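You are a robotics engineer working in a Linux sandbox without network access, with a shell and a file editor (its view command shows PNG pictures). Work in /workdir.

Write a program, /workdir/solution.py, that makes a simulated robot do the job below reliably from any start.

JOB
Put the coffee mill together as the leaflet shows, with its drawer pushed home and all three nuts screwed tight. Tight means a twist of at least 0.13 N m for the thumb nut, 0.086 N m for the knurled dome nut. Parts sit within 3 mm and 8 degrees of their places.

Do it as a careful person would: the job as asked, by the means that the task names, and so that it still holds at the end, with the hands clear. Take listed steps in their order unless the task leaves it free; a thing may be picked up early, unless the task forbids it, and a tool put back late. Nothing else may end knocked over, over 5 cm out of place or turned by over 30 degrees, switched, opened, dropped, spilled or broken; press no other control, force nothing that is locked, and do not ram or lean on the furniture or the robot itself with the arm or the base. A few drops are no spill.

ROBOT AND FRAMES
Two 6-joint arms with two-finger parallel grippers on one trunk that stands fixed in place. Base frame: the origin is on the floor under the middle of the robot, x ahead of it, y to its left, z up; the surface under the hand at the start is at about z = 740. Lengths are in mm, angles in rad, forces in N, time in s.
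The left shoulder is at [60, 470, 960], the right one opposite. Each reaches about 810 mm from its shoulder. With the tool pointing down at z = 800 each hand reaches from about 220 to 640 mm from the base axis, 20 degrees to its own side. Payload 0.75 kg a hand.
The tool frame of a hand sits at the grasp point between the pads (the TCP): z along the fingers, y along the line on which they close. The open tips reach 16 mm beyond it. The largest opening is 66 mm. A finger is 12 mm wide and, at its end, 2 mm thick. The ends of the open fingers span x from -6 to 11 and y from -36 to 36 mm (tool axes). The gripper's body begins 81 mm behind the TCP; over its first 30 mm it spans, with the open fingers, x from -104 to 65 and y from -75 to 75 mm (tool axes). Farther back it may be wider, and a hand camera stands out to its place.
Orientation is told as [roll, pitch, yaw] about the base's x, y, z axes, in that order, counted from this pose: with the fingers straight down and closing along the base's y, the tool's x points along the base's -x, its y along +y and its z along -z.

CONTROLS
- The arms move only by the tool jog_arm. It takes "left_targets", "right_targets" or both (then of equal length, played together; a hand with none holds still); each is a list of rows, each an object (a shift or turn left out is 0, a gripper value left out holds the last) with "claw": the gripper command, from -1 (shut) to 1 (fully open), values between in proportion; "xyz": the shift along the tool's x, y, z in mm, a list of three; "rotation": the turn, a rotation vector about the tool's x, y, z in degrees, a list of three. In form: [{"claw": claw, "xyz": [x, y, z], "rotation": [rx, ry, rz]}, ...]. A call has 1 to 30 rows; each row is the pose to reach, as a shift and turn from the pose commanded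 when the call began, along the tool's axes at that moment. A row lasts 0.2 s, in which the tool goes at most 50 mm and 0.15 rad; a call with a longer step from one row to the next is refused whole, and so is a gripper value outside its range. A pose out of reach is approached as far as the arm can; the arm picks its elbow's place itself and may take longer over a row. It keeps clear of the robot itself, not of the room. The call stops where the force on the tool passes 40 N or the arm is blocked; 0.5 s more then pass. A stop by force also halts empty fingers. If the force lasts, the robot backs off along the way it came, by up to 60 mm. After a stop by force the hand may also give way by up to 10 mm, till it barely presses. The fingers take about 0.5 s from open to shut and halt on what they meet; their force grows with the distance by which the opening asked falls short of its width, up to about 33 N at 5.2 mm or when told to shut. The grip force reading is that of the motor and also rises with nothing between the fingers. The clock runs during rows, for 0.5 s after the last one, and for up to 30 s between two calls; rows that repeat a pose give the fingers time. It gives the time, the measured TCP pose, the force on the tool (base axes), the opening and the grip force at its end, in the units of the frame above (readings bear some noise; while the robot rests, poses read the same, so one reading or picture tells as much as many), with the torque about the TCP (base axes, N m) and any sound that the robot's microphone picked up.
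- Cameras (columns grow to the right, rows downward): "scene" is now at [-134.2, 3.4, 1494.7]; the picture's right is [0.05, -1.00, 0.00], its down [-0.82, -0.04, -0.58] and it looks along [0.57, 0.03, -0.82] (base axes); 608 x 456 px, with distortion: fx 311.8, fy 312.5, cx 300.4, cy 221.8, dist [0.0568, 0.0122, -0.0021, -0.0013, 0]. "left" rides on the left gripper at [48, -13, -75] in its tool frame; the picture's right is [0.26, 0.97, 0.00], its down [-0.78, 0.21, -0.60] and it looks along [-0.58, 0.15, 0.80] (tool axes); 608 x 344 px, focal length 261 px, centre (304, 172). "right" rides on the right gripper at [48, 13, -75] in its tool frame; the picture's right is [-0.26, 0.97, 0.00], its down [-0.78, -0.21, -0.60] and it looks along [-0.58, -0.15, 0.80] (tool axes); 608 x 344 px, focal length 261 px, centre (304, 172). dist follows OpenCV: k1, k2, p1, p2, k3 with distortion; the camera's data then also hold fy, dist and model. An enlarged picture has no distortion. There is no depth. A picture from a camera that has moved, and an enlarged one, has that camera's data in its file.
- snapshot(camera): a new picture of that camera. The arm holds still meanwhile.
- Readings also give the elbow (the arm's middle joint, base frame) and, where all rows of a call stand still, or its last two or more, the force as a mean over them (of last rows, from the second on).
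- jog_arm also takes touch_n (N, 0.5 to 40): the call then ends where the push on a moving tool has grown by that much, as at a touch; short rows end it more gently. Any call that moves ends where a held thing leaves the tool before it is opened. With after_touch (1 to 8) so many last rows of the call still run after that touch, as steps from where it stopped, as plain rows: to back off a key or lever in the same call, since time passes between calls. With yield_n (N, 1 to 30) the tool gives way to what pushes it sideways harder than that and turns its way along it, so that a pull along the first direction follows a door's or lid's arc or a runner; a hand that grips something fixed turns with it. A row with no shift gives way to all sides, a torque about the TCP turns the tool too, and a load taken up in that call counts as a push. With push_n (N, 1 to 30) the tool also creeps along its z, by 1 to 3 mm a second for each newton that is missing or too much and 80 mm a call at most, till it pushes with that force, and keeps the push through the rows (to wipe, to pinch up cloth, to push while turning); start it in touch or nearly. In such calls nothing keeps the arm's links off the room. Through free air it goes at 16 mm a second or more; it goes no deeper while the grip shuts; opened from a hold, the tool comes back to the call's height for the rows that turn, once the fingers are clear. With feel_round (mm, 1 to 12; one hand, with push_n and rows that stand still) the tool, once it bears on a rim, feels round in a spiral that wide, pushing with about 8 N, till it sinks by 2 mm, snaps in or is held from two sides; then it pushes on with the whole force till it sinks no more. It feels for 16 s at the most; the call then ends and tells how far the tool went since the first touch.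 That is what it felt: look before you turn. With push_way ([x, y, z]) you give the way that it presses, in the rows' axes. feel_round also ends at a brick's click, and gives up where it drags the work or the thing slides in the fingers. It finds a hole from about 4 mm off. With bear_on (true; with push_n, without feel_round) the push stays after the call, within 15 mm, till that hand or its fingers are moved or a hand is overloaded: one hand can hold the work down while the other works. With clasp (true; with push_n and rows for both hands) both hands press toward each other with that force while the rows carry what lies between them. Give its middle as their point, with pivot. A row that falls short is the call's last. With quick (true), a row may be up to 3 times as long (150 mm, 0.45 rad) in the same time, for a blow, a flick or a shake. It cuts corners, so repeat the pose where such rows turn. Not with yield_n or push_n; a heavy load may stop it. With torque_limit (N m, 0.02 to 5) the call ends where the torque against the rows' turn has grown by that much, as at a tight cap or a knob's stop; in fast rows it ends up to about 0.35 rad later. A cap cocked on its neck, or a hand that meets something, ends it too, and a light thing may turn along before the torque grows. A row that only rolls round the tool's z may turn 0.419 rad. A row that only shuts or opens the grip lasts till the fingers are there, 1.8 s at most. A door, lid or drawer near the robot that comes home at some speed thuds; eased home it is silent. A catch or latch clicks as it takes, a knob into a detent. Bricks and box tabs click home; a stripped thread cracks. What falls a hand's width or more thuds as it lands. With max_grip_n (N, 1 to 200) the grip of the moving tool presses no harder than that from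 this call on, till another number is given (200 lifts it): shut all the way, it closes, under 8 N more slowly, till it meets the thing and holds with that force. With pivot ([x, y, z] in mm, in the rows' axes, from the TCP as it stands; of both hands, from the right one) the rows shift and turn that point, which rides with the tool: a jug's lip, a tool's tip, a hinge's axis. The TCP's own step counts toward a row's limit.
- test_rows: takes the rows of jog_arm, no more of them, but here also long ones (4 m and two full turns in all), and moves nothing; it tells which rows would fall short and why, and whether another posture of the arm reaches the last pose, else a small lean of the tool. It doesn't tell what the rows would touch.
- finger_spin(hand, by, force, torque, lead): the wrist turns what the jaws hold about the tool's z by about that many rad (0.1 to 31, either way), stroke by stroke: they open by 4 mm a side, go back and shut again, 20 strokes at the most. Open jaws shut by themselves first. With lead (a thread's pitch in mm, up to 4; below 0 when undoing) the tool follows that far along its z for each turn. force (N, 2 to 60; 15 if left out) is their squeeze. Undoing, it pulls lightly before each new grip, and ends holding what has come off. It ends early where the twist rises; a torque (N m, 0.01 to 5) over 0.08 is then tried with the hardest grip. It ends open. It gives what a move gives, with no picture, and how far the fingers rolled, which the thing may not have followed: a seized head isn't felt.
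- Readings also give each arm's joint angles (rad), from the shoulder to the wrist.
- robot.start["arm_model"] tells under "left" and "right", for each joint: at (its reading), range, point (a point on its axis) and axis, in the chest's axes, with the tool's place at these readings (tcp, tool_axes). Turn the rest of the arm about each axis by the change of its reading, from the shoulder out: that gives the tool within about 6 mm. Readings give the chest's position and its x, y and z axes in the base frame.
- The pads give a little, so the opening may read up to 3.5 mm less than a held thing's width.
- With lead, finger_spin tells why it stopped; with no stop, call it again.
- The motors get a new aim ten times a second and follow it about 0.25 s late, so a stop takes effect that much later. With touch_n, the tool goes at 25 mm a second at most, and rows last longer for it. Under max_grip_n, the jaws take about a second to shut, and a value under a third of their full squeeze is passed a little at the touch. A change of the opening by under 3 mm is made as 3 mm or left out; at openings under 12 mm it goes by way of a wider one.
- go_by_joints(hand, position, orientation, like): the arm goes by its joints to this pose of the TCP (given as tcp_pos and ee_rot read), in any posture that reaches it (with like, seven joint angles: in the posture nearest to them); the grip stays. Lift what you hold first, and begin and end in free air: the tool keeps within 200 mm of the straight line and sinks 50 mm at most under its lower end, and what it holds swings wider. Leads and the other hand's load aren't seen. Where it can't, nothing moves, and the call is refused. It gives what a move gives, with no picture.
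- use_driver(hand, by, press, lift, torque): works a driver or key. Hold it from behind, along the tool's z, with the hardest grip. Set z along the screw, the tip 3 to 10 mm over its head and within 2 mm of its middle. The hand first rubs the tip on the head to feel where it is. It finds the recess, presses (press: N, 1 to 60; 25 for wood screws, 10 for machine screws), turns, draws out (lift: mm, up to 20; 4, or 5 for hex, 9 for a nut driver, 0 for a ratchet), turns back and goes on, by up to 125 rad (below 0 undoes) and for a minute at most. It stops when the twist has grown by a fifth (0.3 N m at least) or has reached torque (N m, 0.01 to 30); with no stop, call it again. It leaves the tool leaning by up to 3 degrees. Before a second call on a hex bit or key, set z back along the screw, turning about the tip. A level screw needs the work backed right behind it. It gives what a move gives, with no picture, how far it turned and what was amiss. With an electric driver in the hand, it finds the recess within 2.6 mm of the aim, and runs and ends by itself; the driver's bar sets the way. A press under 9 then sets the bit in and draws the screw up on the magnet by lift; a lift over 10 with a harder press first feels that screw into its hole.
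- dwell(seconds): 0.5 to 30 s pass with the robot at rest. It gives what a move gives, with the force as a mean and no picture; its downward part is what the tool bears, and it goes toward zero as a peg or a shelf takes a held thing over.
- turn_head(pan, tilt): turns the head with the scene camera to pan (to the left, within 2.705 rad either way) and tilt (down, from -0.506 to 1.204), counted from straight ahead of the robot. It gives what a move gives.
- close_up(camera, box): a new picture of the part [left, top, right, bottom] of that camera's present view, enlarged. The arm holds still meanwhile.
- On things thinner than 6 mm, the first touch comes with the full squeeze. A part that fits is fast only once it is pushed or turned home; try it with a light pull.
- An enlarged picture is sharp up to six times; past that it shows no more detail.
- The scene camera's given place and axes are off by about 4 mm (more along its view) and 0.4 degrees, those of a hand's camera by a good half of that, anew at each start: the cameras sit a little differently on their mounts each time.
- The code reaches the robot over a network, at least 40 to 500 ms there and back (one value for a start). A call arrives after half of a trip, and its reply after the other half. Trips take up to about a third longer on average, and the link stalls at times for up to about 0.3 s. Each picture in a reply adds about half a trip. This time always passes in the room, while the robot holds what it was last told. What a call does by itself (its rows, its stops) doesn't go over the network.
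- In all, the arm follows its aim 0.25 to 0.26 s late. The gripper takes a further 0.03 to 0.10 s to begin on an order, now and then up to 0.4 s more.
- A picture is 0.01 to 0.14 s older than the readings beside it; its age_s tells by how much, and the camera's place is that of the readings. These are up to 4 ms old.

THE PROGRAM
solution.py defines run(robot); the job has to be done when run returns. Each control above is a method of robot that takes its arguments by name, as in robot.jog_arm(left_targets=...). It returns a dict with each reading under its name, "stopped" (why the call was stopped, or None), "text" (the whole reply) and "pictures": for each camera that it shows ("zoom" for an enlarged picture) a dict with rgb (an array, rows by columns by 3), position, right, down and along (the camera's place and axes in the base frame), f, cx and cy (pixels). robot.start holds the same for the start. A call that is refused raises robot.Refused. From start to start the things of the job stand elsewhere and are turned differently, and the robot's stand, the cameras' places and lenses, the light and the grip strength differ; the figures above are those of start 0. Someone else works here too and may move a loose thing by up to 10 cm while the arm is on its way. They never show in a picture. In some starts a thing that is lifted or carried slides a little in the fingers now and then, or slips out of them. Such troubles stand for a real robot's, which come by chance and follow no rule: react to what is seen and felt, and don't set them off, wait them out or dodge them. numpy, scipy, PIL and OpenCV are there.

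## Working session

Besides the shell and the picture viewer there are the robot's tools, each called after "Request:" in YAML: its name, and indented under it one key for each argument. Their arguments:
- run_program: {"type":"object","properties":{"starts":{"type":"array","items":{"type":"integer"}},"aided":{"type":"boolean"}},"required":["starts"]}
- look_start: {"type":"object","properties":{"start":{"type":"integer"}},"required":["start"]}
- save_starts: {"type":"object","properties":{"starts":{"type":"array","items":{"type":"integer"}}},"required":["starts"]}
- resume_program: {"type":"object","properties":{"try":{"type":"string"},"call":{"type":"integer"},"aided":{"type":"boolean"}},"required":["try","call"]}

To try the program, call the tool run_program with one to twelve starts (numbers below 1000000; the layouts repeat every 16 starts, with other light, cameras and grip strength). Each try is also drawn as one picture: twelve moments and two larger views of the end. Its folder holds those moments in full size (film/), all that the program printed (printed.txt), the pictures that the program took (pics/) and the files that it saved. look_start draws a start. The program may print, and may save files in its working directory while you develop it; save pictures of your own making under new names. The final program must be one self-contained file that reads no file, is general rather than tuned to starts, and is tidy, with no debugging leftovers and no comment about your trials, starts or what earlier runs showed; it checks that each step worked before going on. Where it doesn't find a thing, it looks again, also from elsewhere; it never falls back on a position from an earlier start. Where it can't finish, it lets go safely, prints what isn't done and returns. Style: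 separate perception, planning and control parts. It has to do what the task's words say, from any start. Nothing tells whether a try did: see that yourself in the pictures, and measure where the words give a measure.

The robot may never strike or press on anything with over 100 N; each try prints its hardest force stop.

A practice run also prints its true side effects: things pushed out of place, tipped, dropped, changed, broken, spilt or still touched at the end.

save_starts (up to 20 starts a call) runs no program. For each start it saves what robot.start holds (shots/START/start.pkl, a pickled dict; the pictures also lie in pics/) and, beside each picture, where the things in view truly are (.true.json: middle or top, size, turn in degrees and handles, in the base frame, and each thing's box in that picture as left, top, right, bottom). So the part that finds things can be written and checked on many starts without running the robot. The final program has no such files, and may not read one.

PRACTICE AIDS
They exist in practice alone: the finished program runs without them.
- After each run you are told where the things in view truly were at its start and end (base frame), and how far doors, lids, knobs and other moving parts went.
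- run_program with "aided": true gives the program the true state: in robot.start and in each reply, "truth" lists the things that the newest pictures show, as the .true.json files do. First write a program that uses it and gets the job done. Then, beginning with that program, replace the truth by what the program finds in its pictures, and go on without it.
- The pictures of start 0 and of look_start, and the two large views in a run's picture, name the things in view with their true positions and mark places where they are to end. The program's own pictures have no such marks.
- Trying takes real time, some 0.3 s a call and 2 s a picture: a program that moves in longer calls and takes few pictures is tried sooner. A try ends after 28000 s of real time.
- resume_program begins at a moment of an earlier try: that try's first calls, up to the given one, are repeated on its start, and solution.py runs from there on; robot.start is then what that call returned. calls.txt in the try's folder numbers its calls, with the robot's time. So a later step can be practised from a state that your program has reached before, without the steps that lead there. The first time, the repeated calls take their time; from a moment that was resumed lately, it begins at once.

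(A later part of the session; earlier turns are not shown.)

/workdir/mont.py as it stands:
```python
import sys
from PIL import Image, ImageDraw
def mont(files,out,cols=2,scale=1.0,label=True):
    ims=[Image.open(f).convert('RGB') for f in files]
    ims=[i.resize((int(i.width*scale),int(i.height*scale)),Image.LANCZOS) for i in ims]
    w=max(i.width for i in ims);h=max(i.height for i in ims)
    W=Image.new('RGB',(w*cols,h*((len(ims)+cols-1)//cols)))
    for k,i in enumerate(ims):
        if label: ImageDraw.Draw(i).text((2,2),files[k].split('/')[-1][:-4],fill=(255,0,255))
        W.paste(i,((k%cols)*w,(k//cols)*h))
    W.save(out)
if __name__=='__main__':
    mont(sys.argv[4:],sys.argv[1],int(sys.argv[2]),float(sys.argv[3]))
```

View /workdir/runs/053_start78/film.png

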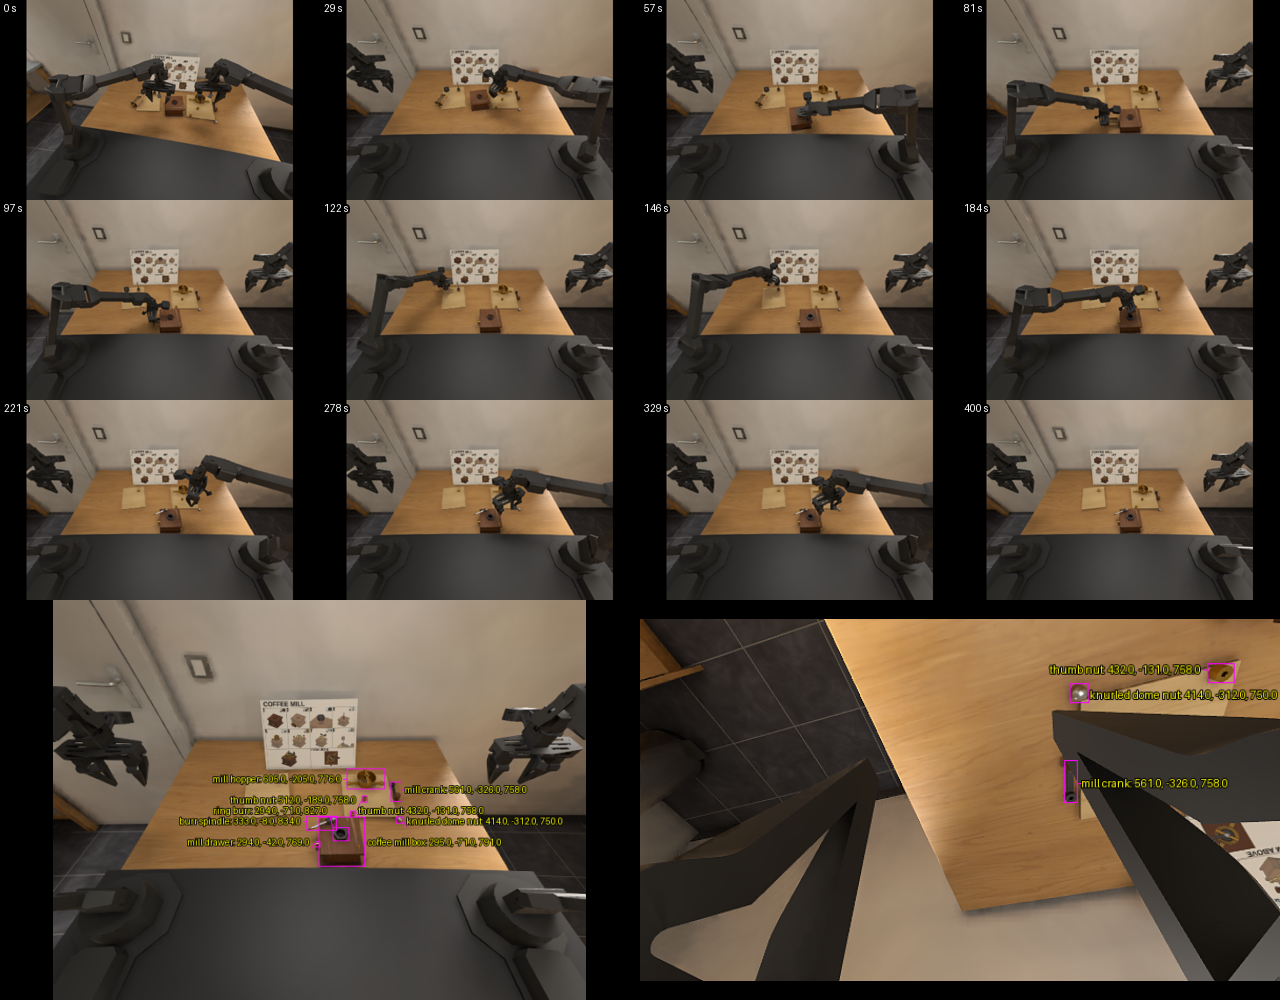

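```bash
cd /workdir && sed -n 100,162p runs/053_start78/calls.txt | cut -c1-200 | paste - - - ; cd runs/053_start78/pics; ls *.png | tr '\n' ' '; cd /workdir; python3 mont.py pics/m.png 4 0.6 runs/053_start78/pics/{108,112,115,117,128,131,134,149,163,170,178,181}_zoom.png
```

```text
100 152.1 s jog_arm	101 153.3 s jog_arm	102 154.6 s jog_arm
103 155.9 s jog_arm	104 157.2 s jog_arm	105 158.3 s jog_arm
106 160.0 s jog_arm	107 160.1 s close_up	108 165.0 s jog_arm
109 165.2 s close_up	110 167.7 s jog_arm	111 169.1 s jog_arm
112 169.3 s close_up	113 170.9 s jog_arm	114 172.1 s jog_arm
115 173.4 s jog_arm	116 174.7 s jog_arm	117 175.9 s jog_arm
118 177.2 s jog_arm	119 178.5 s jog_arm	120 179.7 s jog_arm
121 181.0 s jog_arm	122 182.3 s jog_arm	123 184.2 s jog_arm
124 185.5 s jog_arm	125 185.7 s close_up	126 187.2 s jog_arm
127 188.5 s jog_arm	128 189.7 s jog_arm	129 191.0 s jog_arm
130 192.3 s jog_arm	131 193.6 s jog_arm	132 195.0 s jog_arm
133 196.3 s jog_arm	134 197.6 s jog_arm	135 198.8 s jog_arm
136 200.7 s jog_arm	137 202.0 s jog_arm	138 202.1 s close_up
139 204.5 s jog_arm	140 205.6 s jog_arm	141 207.0 s jog_arm
142 208.1 s jog_arm	143 212.4 s jog_arm	144 212.6 s close_up
145 212.8 s close_up	146 213.1 s close_up	147 213.3 s close_up
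148 213.5 s close_up	149 213.8 s close_up	150 221.0 s jog_arm
151 221.2 s close_up	152 221.5 s close_up	153 224.4 s jog_arm
154 224.5 s close_up	155 224.8 s close_up	156 225.0 s close_up
157 225.2 s close_up	158 225.5 s close_up	159 225.7 s close_up
160 234.2 s jog_arm	161 234.4 s close_up	162 236.6 s jog_arm
000_left.png 000_right.png 000_scene.png 001_zoom.png 002_zoom.png 007_scene.png 008_zoom.png 009_zoom.png 010_zoom.png 011_zoom.png 012_zoom.png 013_zoom.png 016_zoom.png 020_zoom.png 024_zoom.png 026_zoom.png 040_zoom.png 044_zoom.png 046_zoom.png 052_zoom.png 055_zoom.png 058_zoom.png 066_zoom.png 069_zoom.png 075_zoom.png 076_zoom.png 084_zoom.png 086_zoom.png 089_zoom.png 094_zoom.png 099_zoom.png 102_zoom.png 108_zoom.png 112_zoom.png 115_zoom.png 117_zoom.png 128_zoom.png 131_zoom.png 134_zoom.png 149_zoom.png 163_zoom.png 170_zoom.png 171_zoom.png 172_zoom.png 173_zoom.png 174_zoom.png 175_zoom.png 178_zoom.png 179_zoom.png 181_zoom.png 182_zoom.png 183_zoom.png 184_zoom.png 185_zoom.png 186_zoom.png 189_zoom.png 191_zoom.png 194_zoom.png 196_zoom.png 199_zoom.png 202_zoom.png 205_zoom.png 209_zoom.png 211_zoom.png 214_zoom.png 215_zoom.png 218_zoom.png 219_zoom.png 220_zoom.png 221_zoom.png 222_zoom.png 223_zoom.png 226_zoom.png 228_zoom.png 230_zoom.png 231_zoom.png 234_zoom.png 238_zoom.png 241_zoom.png 243_zoom.png 246_zoom.png 247_zoom.png 250_zoom.png 251_zoom.png 252_zoom.png 253_zoom.png 254_zoom.png 255_zoom.png 257_zoom.png 260_zoom.png 261_zoom.png 264_zoom.png 266_zoom.png 267_zoom.png 269_zoom.png 273_zoom.png 276_zoom.png 279_zoom.png 281_zoom.png 285_zoom.png 286_zoom.png 
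```

View /workdir/pics/m.png

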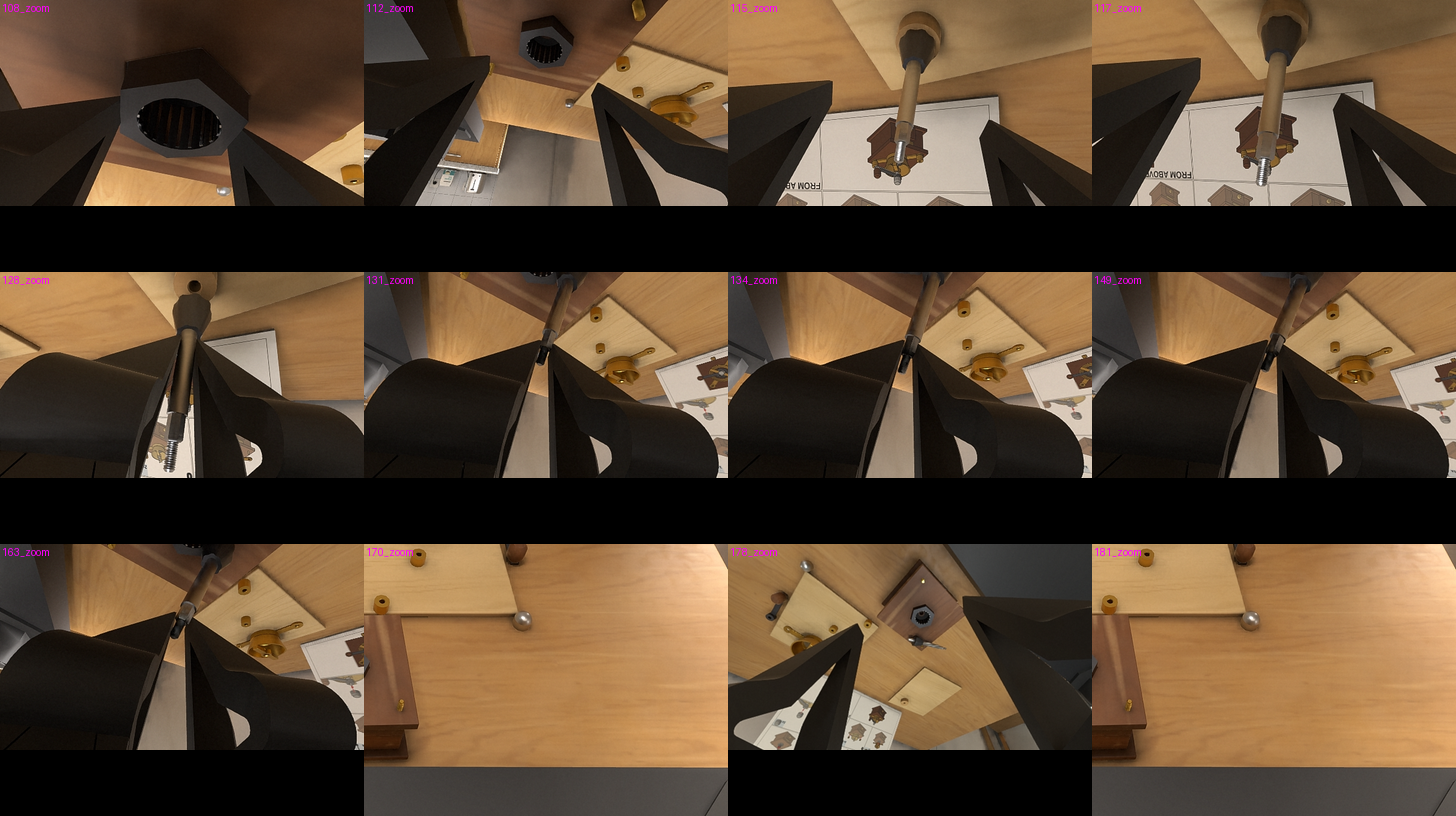

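```bash
cd /workdir && cat src/d_cameras.py src/d_survey.py
```

```text
# =============================================================================
# Perception: the cameras.
# =============================================================================


class Camera:
    """Takes enlarged pictures of places, given in the frame of the camera's pose."""

    def __init__(self, link, name, picture):
        self.link, self.name = link, name
        self.size = np.array(picture["rgb"].shape[1::-1], float)
        self.matrix = np.array([[picture["f"], 0, picture["cx"]], [0, picture.get("fy", picture["f"]), picture["cy"]],
                                [0, 0, 1.0]])
        self.distortion = np.asarray(picture.get("dist", np.zeros(5)), float)

    def close_up(self, pose, points=None, margin=0.0):
        """A view that holds the points, with a margin in mm; without points, the widest one."""
        low, high = np.zeros(2), self.size
        if points is not None:
            local = apply(inverse(pose), points).reshape(-1, 3)
            local[:, 2] = np.maximum(local[:, 2], 20.0)
            pixels = cv2.projectPoints(local, np.zeros(3), np.zeros(3), self.matrix, self.distortion)[0][:, 0]
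            pad = margin * self.matrix[0, 0] / local[:, 2:]
            low, high = np.clip((pixels - pad).min(0), 0, self.size), np.clip((pixels + pad).max(0), 0, self.size)
        span = self.size * np.clip(((high - low) / self.size).max(), 1 / 6, 1.0)
        corner = np.clip((low + high - span) / 2, 0, self.size - span)
        box = [int(round(value)) for value in (*corner, *(corner + span))]
        view = View(self.link.call("close_up", camera=self.name, box=box)["pictures"]["zoom"])
        view.pose = pose
        return view


def plan_view(views, xs, ys, scale):
    """Joins views from one point into one that looks straight down, with scale mm a pixel on the table."""
    eye = views[0].eye
    size = (int((ys[1] - ys[0]) / scale), int((xs[1] - xs[0]) / scale))
    plan = View({"rgb": np.zeros((size[1], size[0], 3), np.uint8), "f": (eye[2] - TABLE_Z) / scale,
                 "cx": (ys[1] - eye[1]) / scale, "cy": (xs[1] - eye[0]) / scale,
                 "right": -Y, "down": -X, "along": -Z, "position": eye})
    total, weight = np.zeros(plan.rgb.shape, np.float32), np.full(plan.rgb.shape[:2], 1e-6, np.float32)
    corners = (np.array([[2, 2], [3, 2], [3, 3], [2, 3]]) * size / 5).astype(np.float32)
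    for view in views:
        seen = view.project(plan.on_level(corners, TABLE_Z)).astype(np.float32)
        warp = cv2.getPerspectiveTransform(seen, corners)
        ramps = [np.maximum(np.minimum(np.arange(n), np.arange(n)[::-1]) - 2.0, 0.0) for n in view.size]
        share = cv2.warpPerspective((np.minimum.outer(ramps[1], ramps[0]) ** 3).astype(np.float32), warp, size)
        total += cv2.warpPerspective(view.rgb, warp, size, flags=cv2.INTER_CUBIC) * share[..., None]
        weight += share
    plan.rgb = np.clip(total / weight[..., None] + 0.5, 0, 255).astype(np.uint8)
    plan.rgb[weight < 0.5] = np.median(views[0].rgb, axis=(0, 1))
    return plan

# =============================================================================
# Perception: finding the parts on the table.
# =============================================================================


def ring_of(radius, z, n=6):
    return circle(radius, z, n).tolist()


def lying(mesh, axis, degrees):
    """The pose in which a part lies on z = 0 when it has toppled about an axis."""
    pose = turn(axis, degrees)
    return shift(0.0, 0.0, -apply(pose, mesh.corners)[:, 2].min()) @ pose


class Stance:
    """A way that a part rests: its pose, after how many degrees it looks the same, whether it may be tipped, and spots of its colours."""

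    def __init__(self, period, tips, pose=HERE, **spots):
        self.period, self.tips, self.pose = period, tips, pose
        self.spots = [(colour, np.array(point, float)) for colour, points in spots.items() for point in points]

    def centred(self, mesh):
        """The pose with the part's middle over the origin."""
        return shift(-apply(self.pose, mesh.middle) * [1, 1, 0]) @ self.pose

    def doubt(self, mm, lean, yaw):
        return doubt(mm, [*[lean if self.tips else 0.5] * 2, yaw if self.period else 0.01])


class Kind:
    """A sort of part: its shape, its stances, whether it rolls, and how far it may twist and slide between the fingers."""

    def __init__(self, name, mesh, *stances, rolls=False, twist=0.0, slide=12.0, least=0.33):
        self.name, self.mesh, self.shape, self.stances = name, mesh, [(mesh, HERE)], stances
        self.rolls, self.twist, self.slide, self.least = rolls, twist, slide, least

    def unrolled(self, pose):
        """The same pose, but with the x of a round part that lies pointing down."""
        return pose @ turn(Z, heading(-pose[2, :2])) if self.rolls and 50 < tilt_of(pose) < 130 else pose

    def stance_at(self, pose):
        return max(self.stances, key=lambda stance: stance.pose[2, :3] @ self.unrolled(pose)[2, :3])


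CRANK_SPOTS = {"steel": [[0, 0, 8], [20, 0, 3], [35, 0, 3], [50, 0, 3]], "red": [[80, 0, 18], [80, 0, 30]]}
KINDS = {kind.name: kind for kind in (
    Kind("box", BOX, Stance(360, False, red=[[x, y, LID_Z] for x in (-64, 0, 64) for y in (-64, 0, 64) if x or y],
                            brass=[[STUD_XY, STUD_XY, 95], [-STUD_XY, -STUD_XY, 95]], steel=ring_of(11, POCKET_Z, 4))),
    Kind("hopper", HOPPER, Stance(180, True, brass=ring_of(38, 40, 8) + [[x, 0, 3] for x in (-75, -55, 55, 75)]), twist=3.0),
    Kind("ring", RING, Stance(60, True, steel=ring_of(19.5, 23, 12))),
    Kind("crank", CRANK, *(Stance(360, True, lying(CRANK, X, roll), **CRANK_SPOTS) for roll in (0, 90, -90)), twist=3.0),
    Kind("drawer", DRAWER, Stance(360, True, red=[[x, -35, 36] for x in (-24, -12, 0, 12, 24)], brass=[[0, -50, 24]],
                                  plain=[[x, y, 30] for x in (-26, 26) for y in (10, 50)])),
    Kind("spindle", SPINDLE, Stance(60, False, steel=ring_of(5, 24, 4) + [[0, 0, 33]], plain=ring_of(25, 24, 4)),
         Stance(360, True, lying(SPINDLE, Y, 96.7), steel=[[0, -7, 19], [0, 7, 19], *([0, 0, z] for z in (19, 30, 45, 60, 75, 90))],
                plain=[[0, y, z] for y in (-18, 18) for z in (50, 80)]), rolls=True, twist=3.0, slide=36.0),
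    Kind("thumb nut", THUMB_NUT, Stance(0, False, brass=ring_of(6.5, 15) + [[0, 0, 5], [0, 0, 10]], plain=ring_of(24, 8)),
         Stance(180, False, lying(THUMB_NUT, Y, 90), brass=[[0, y, z] for y in (-5, 5) for z in (4, 12)],
                plain=[[0, -24, 8], [0, 24, 8], [0, 0, -18], [0, 0, 34]]), rolls=True),
    Kind("dome nut", DOME_NUT, Stance(0, False, chrome=ring_of(4, 18, 4), plain=ring_of(22, 12)),
         Stance(360, False, lying(DOME_NUT, Y, 90), chrome=[[-8, y, z] for y in (-3, 3) for z in (7, 13)],
                plain=[[0, -24, 10], [0, 24, 10], [0, 0, -15], [0, 0, 36]]), rolls=True, least=0.18))}
BOARDS = {"left": Mesh(block((-120, 120), (-95, 95), (0, 9.5))), "right": Mesh(block((-120, 120), (-105, 105), (0, 9.5)))}
TABLE_X, TABLE_Y = (200.0, 790.0), (-500.0, 560.0)
FARTHEST_X = 715.0
PLAN_SCALE = 0.7
SCAN = np.array([-170.0, 170.0])


def ramp(value, low, high):
    return np.clip((value - low) / (high - low), 0.0, 1.0)


def colour_maps(view):
    """How much each pixel looks like each material, judged against the table. Paper and the robot count as plain."""
    light = np.log(view.rgb.astype(np.float32) + 8.0)
    light -= np.median(light[::2, ::2].reshape(-1, 3), axis=0)
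    warm, yellow, dark = light[..., 0] - light[..., 1], light[..., 1] - light[..., 2], -light.mean(2)
    grey = ramp(-warm, 0.08, 0.17) * ramp(-yellow, 0.08, 0.2)
    maps = {"brass": ramp(yellow, 0.2, 0.42)}
    maps["red"] = ramp(warm, 0.04, 0.12) * ramp(dark, 0.15, 0.35) * (1 - maps["brass"])
    maps["steel"] = np.maximum(ramp(dark, 0.35, 0.7) * ramp(-warm, -0.06, 0.04), grey)
    maps["chrome"] = grey * ramp(-dark, -0.7, -0.4)
    sheets = cv2.morphologyEx((grey > 0.5).astype(np.uint8), cv2.MORPH_OPEN, np.ones((15, 31), np.uint8))
    sheets = cv2.dilate(cv2.morphologyEx(sheets, cv2.MORPH_CLOSE, np.ones((1, 151), np.uint8)), np.ones((7, 75), np.uint8))
    maps = {colour: shares * (1 - sheets) for colour, shares in maps.items()}
    maps["plain"] = 1 - np.max(list(maps.values()), axis=0)
    return maps


def covered(view, mesh, pose):
    """The pixels that a body takes up."""
    mask = np.zeros(view.rgb.shape[:2], np.uint8)
    for face in np.round(view.project(apply(pose, mesh.faces))).astype(np.int32):
        cv2.fillConvexPoly(mask, face, 1)
    return cv2.dilate(mask, np.ones((3, 3), np.uint8)) > 0


class Survey:
    """What stands where in a plan view. Things that have been found hide what is looked for later."""

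    GRID = 3.0

    def __init__(self, plan):
        self.plan, self.coarse, self.bodies = plan, plan.halved(), []
        self.colours = colour_maps(self.coarse)

    def add(self, mesh, pose, beneath=False):
        """Takes a body's colours out of the search. Of one that may be beneath what is looked for, only the wood's."""
        self.bodies.append((mesh, pose))
        mask = covered(self.coarse, mesh, pose)
        for colour in ("red", "plain") if beneath else self.colours:
            self.colours[colour][mask] = 0.7 if colour == "plain" else 0.0

    def guesses(self, kind, stance, level):
        """The poses at which the colours fit best."""
        maps = {colour: cv2.GaussianBlur(shares, (0, 0), 1.25) for colour, shares in self.colours.items()}
        size = (int((FARTHEST_X - TABLE_X[0]) / self.GRID), int((TABLE_Y[1] - TABLE_Y[0]) / self.GRID))
        cells = np.array([[0, 0], [100, 0], [0, 100]], np.float32)
        period, peaks = max(stance.period, 1.0), []
        for yaw in np.arange(0.0, period, 10.0):
            first = upright(TABLE_X[0], TABLE_Y[0], level, yaw) @ stance.pose
            own, plain = [], []
            for colour, point in stance.spots:
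                pixels = self.coarse.project(apply(first, point) + np.c_[cells, np.zeros(3)] * self.GRID)
                warp = cv2.getAffineTransform(cells, pixels.astype(np.float32))
                shares = cv2.warpAffine(maps[colour], warp, size, flags=cv2.INTER_LINEAR | cv2.WARP_INVERSE_MAP)
                (plain if colour == "plain" else own).append(shares)
            match = np.mean(own, axis=0) * (0.3 + 0.7 * np.mean(plain, axis=0) if plain else 1.0)
            for row, column in zip(*np.nonzero((match >= cv2.dilate(match, np.ones((9, 9)))) & (match > 0.25))):
                peaks.append((match[row, column], yaw, shift(column * self.GRID, row * self.GRID, 0.0) @ first))
        kept = []
        for match, yaw, pose in sorted(peaks, key=lambda peak: -peak[0]):
            middle = apply(pose, kind.mesh.middle)
            if all(length(middle - apply(other, kind.mesh.middle)) > 20 or abs(wrap(yaw - its, period)) > 25 for _, its, other in kept):
                kept.append((match, yaw, pose))
                if len(kept) == (12 if period == 360 else 8):
                    break
        return [(match, pose) for match, _, pose in kept]

    def slid(self, kind, pose, reach):
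        """How well the outline matches at its best shift within reach mm, and the pose there."""
        middle = apply(pose, kind.mesh.middle)
        outline = Outline(self.plan, [(kind.mesh, pose)], self.bodies, 6.0, 150)
        match, offset = self.plan.edge_map.best_shifts(outline, reach / PLAN_SCALE)[0]
        there = self.plan.on_level(self.plan.project(middle) + offset, middle[2])
        return match * min(len(outline) / 20, 1.0), shift(there - middle) @ pose

    def refined(self, kind, stance, pose):
        """Turns and tips a guess for as long as its outline matches better."""
        match, pose = self.slid(kind, pose, 8 + kind.mesh.radius / 3)
        for degrees in (10.0, 10.0, 5.0, 5.0, 2.5):
            middle = apply(pose, kind.mesh.middle)
            ways = [*([Z, -Z] if stance.period else []), *(circle(1, 0, 8) if stance.tips else [])]
            tried = [self.slid(kind, turn(way, degrees, middle) @ pose, 8 + kind.mesh.radius / 6) for way in ways]
            match, pose = max([(match, pose), *tried], key=lambda one: one[0])
        return match, pose

    def find(self, kind, level=(TABLE_Z + BOARD_Z) / 2):
        """The best fit of a kind of part that rests at about a height. Its score is 0 where there is none."""
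        fits = [(0.0, Fit(HERE))]
        for stance in kind.stances:
            starts = [(colours, *self.refined(kind, stance, guess)) for colours, guess in self.guesses(kind, stance, level)]
            for colours, _, pose in sorted(starts, key=lambda start: -start[1] - 0.2 * start[0])[:4]:
                spread = stance.doubt([8, 8, 6 if kind.mesh is BOX else 1], 4.0, 6.0)
                fit = fit_pose([self.plan], kind.shape, pose, spread, screens=self.bodies, reaches=(12, 8, 6, 4, 3, 3))
                fit.pose = kind.unrolled(fit.pose)
                fits.append((fit.score + 0.3 * colours - (0.0 if stance is kind.stances[0] else 0.12), fit))
        return max(fits, key=lambda fit: fit[0])[1]

    def find_mill(self, shape, last):
        """The box with what is fitted to it, turned the same way round as it last was."""
        fits = [] if last is None else [fit_near([self.plan], shape, last, doubt([10, 10, 3], [0.3, 0.3, 4]), 30.0)]
        if not fits or fits[0].score < 0.5:
            fits.append(self.find(KINDS["box"], TABLE_Z))
            if last is not None and abs(wrap(yaw_of(fits[-1].pose) - yaw_of(last))) > 90:
                fits[-1].pose = fits[-1].pose @ turn(Z, 180)
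        if max(fit.score for fit in fits) < 0.25:
            raise Trouble("the box is not in sight")
        return max(fits, key=lambda fit: fit.score)

    def find_board(self, side):
        mesh, fits = BOARDS[side], []
        edges = EdgeMap(self.plan, 4)
        for yaw in range(-12, 13, 2):
            pose = upright(540.0, 230.0 if side == "left" else -190.0, TABLE_Z, yaw)
            match, offset = edges.best_shifts(Outline(self.plan, [(mesh, pose)], (), 10.0, 150), 230)[0]
            there = self.plan.on_level(self.plan.project(pose[:3, 3]) + offset, TABLE_Z)
            fits.append((match, shift(there - pose[:3, 3]) @ pose))
        pose = max(fits, key=lambda fit: fit[0])[1]
        return fit_pose([self.plan], [(mesh, HERE)], pose, doubt([8, 8, 0.3], [0.1, 0.1, 3]), screens=self.bodies)


def list_guesses(kind, pose, eye):
    """The poses that a part may truly have which was seen from afar at a pose.
    Its stance and heading may be mistaken; one that is bigger than a nut may also lean, or stand on something."""
    middle, height = apply(pose, kind.mesh.middle), apply(pose, kind.mesh.corners)[:, 2].min()
    rests = [upright(*middle[:2], height, yaw_of(pose) + yaw) @ stance.centred(kind.mesh)
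             for stance in kind.stances for yaw in range(0, max(stance.period, 1), 15)]
    leans, towards = [HERE, *(turn(way, 14.0, middle) for way in circle(1, 0, 8))], (eye - middle) / (eye - middle)[2]
    return rests + [shift(towards * rise) @ lean @ pose for rise in (0.0, 9.0, 18.0) for lean in leans if "nut" not in kind.name]


def fit_guesses(view, kind, guesses, screens):
    """The best fit near any of some guesses, with each stance given its chance."""
    groups = [[guess for guess in guesses if kind.stance_at(guess) is stance] for stance in kind.stances]
    fits = [fit_best(view, kind.shape, group, doubt([5, 5, 4], [4, 4, 8]), 15.0, screens) for group in groups if group]
    return max(fits, key=lambda fit: fit.score)


def opening_shows(view, box):
    """Above 0 where a view shows the drawer's dark opening at the box's -y, below 0 where it shows a plain wall."""
    xs, zs = (grid.ravel() for grid in np.meshgrid(np.arange(-56.0, 57.0, 2.0), np.arange(13.0, 40.0, 2.0)))
    points = apply(box, np.stack([xs, np.full(len(xs), -60.5), zs], 1))
    pixels = view.project(points)
    seen = view.holds(pixels) & ~view.hidden(points, [(BOX, box), *view.screens])
    facing = unit(view.eye - points.mean(0)) @ -box[:3, 1]
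    inner, outer = seen & (np.abs(xs) < 25), seen & (np.abs(xs) > 34)
    if facing < 0.1 or min(inner.sum(), outer.sum()) < 15:
        return 0.0
    light = cv2.remap(view.rgb.mean(2).astype(np.float32), pixels[None].astype(np.float32), None, cv2.INTER_LINEAR)[0] + 5
    return facing * (np.log(np.percentile(light[outer], 30) / np.percentile(light[inner], 30)) - 0.35)


class Thing:
    def __init__(self, kind, pose):
        self.kind, self.pose = kind, pose

    @property
    def body(self):
        return self.kind.mesh, self.pose

    @property
    def middle(self):
        return apply(self.pose, self.kind.mesh.middle)

    @property
    def stance(self):
        return self.kind.stance_at(self.pose)


SURVEY_ORDER = ("hopper", "ring", "crank", "drawer", "spindle", "thumb nut", "dome nut")


class Bench:
    """What is known to be where: the box, the parts that are fitted to it, the loose parts and the boards."""

    def __init__(self, link):
        self.link, self.camera, self.head = link, Camera(link, "scene", link.robot.start["pictures"]["scene"]), None
        self.box, self.fitted, self.loose, self.boards, self.cups = None, [], [], [], []
        self.views, self.plan = [], None

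    @property
    def mill(self):
        """The box with what is fitted to it, as a shape."""
        return [(BOX, HERE), *(part.body for part in self.fitted)]

    def bodies(self, without=None):
        mill = [] if self.box is None or without is self.box else [(mesh, self.box.pose @ place) for mesh, place in self.mill]
        return [*mill, *(thing.body for thing in self.loose if thing is not without), *self.cups]

    def part(self, name):
        """The part of a kind that was fitted last."""
        return [part for part in self.fitted if part.kind.name == name][-1]

    def nearest(self, name):
        """The loose part of a kind that is nearest to the box, if there is one."""
        things = [thing for thing in self.loose if thing.kind.name == name]
        return min(things, key=lambda thing: length(thing.middle - self.box.middle), default=None)

    def room(self, without=None):
        return Room(self.bodies(without), self.boards)

    def photograph(self):
        if self.head is None:
            self.link.call("turn_head", pan=0.0, tilt=0.85)
            self.head = View(self.link.call("snapshot", camera="scene")["pictures"]["scene"]).pose
        xs, ys = np.linspace(*TABLE_X, 3), np.linspace(TABLE_Y[0] + 25, TABLE_Y[1] - 25, 4)
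        self.views = [self.camera.close_up(self.head, rectangle(xs[i:], ys[k:], TABLE_Z), 12.0)
                      for i in range(2) for k in range(3)]

    def survey(self, held=()):
        """Finds everything in the newest photographs, but for the things that are held."""
        for view in self.views:
            view.pose = self.head
        self.plan = plan_view(self.views, (TABLE_X[0] - 10, TABLE_X[1] + 40), TABLE_Y, PLAN_SCALE)
        survey = Survey(self.plan)
        self.box = Thing(KINDS["box"], level(survey.find_mill(self.mill, self.box and self.box.pose).pose))
        for mesh, place in self.mill:
            survey.add(mesh, self.box.pose @ place)
        self.loose = []
        for name in SURVEY_ORDER:
            for _ in range(1 + (name == "thumb nut") - sum(part.kind.name == name for part in (*self.fitted, *held))):
                fit = survey.find(KINDS[name])
                if fit.score > 0.25:
                    self.loose.append(Thing(KINDS[name], fit.pose))
                    survey.add(KINDS[name].mesh, fit.pose)
        self.boards = [(BOARDS[side], survey.find_board(side).pose) for side in BOARDS]
        for thing in self.loose:
            self.set_down(thing, self.plan.eye)
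        self.cups = self.cups or [(CUP, thing.pose) for thing in self.loose if thing.kind.name == "spindle" and tilt_of(thing.pose) < 50]
        self.plan.forget()

    def scan(self, view, kind, spot):
        """The best fit of a kind of part round a spot in a hand's view. The spot is on the table or on the box's lid."""
        view.rgb = np.where(covered(view, *view.screens[0])[..., None], np.median(view.rgb, axis=(0, 1)), view.rgb).astype(np.uint8)
        survey = Survey(plan_view([view], spot[0] + SCAN, spot[1] + SCAN, PLAN_SCALE))
        if spot[2] > BOARD_Z:
            survey.add(*self.box.body, beneath=True)
        for body in self.bodies()[1 if spot[2] > BOARD_Z else 0:]:
            survey.add(*body)
        return survey.find(kind, spot[2])

    def set_down(self, thing, eye):
        """Moves a thing along the line of sight until it rests on the table or a board, unless it is far above them."""
        ray, room = thing.middle - eye, Room([], self.boards)
        skin = apply(thing.pose, thing.kind.mesh.skin)
        for drop in np.arange(-12.0, 10.0):
            step = ray * drop / -ray[2]
            if (skin[:, 2] + step[2] - room.floor(skin + step, -3.0)).min() < 0.5:
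                thing.pose = shift(step) @ thing.pose
                return

    def aim_head(self, box):
        """Corrects the head camera's axes so that it sees the box where the hands do."""
        eye, lid = self.head[:3, 3], Z * LID_Z
        seen, felt = unit(apply(self.box.pose, lid) - eye), unit(apply(box, lid) - eye)
        self.head = spin(np.cross(seen, felt), eye) @ self.head
```

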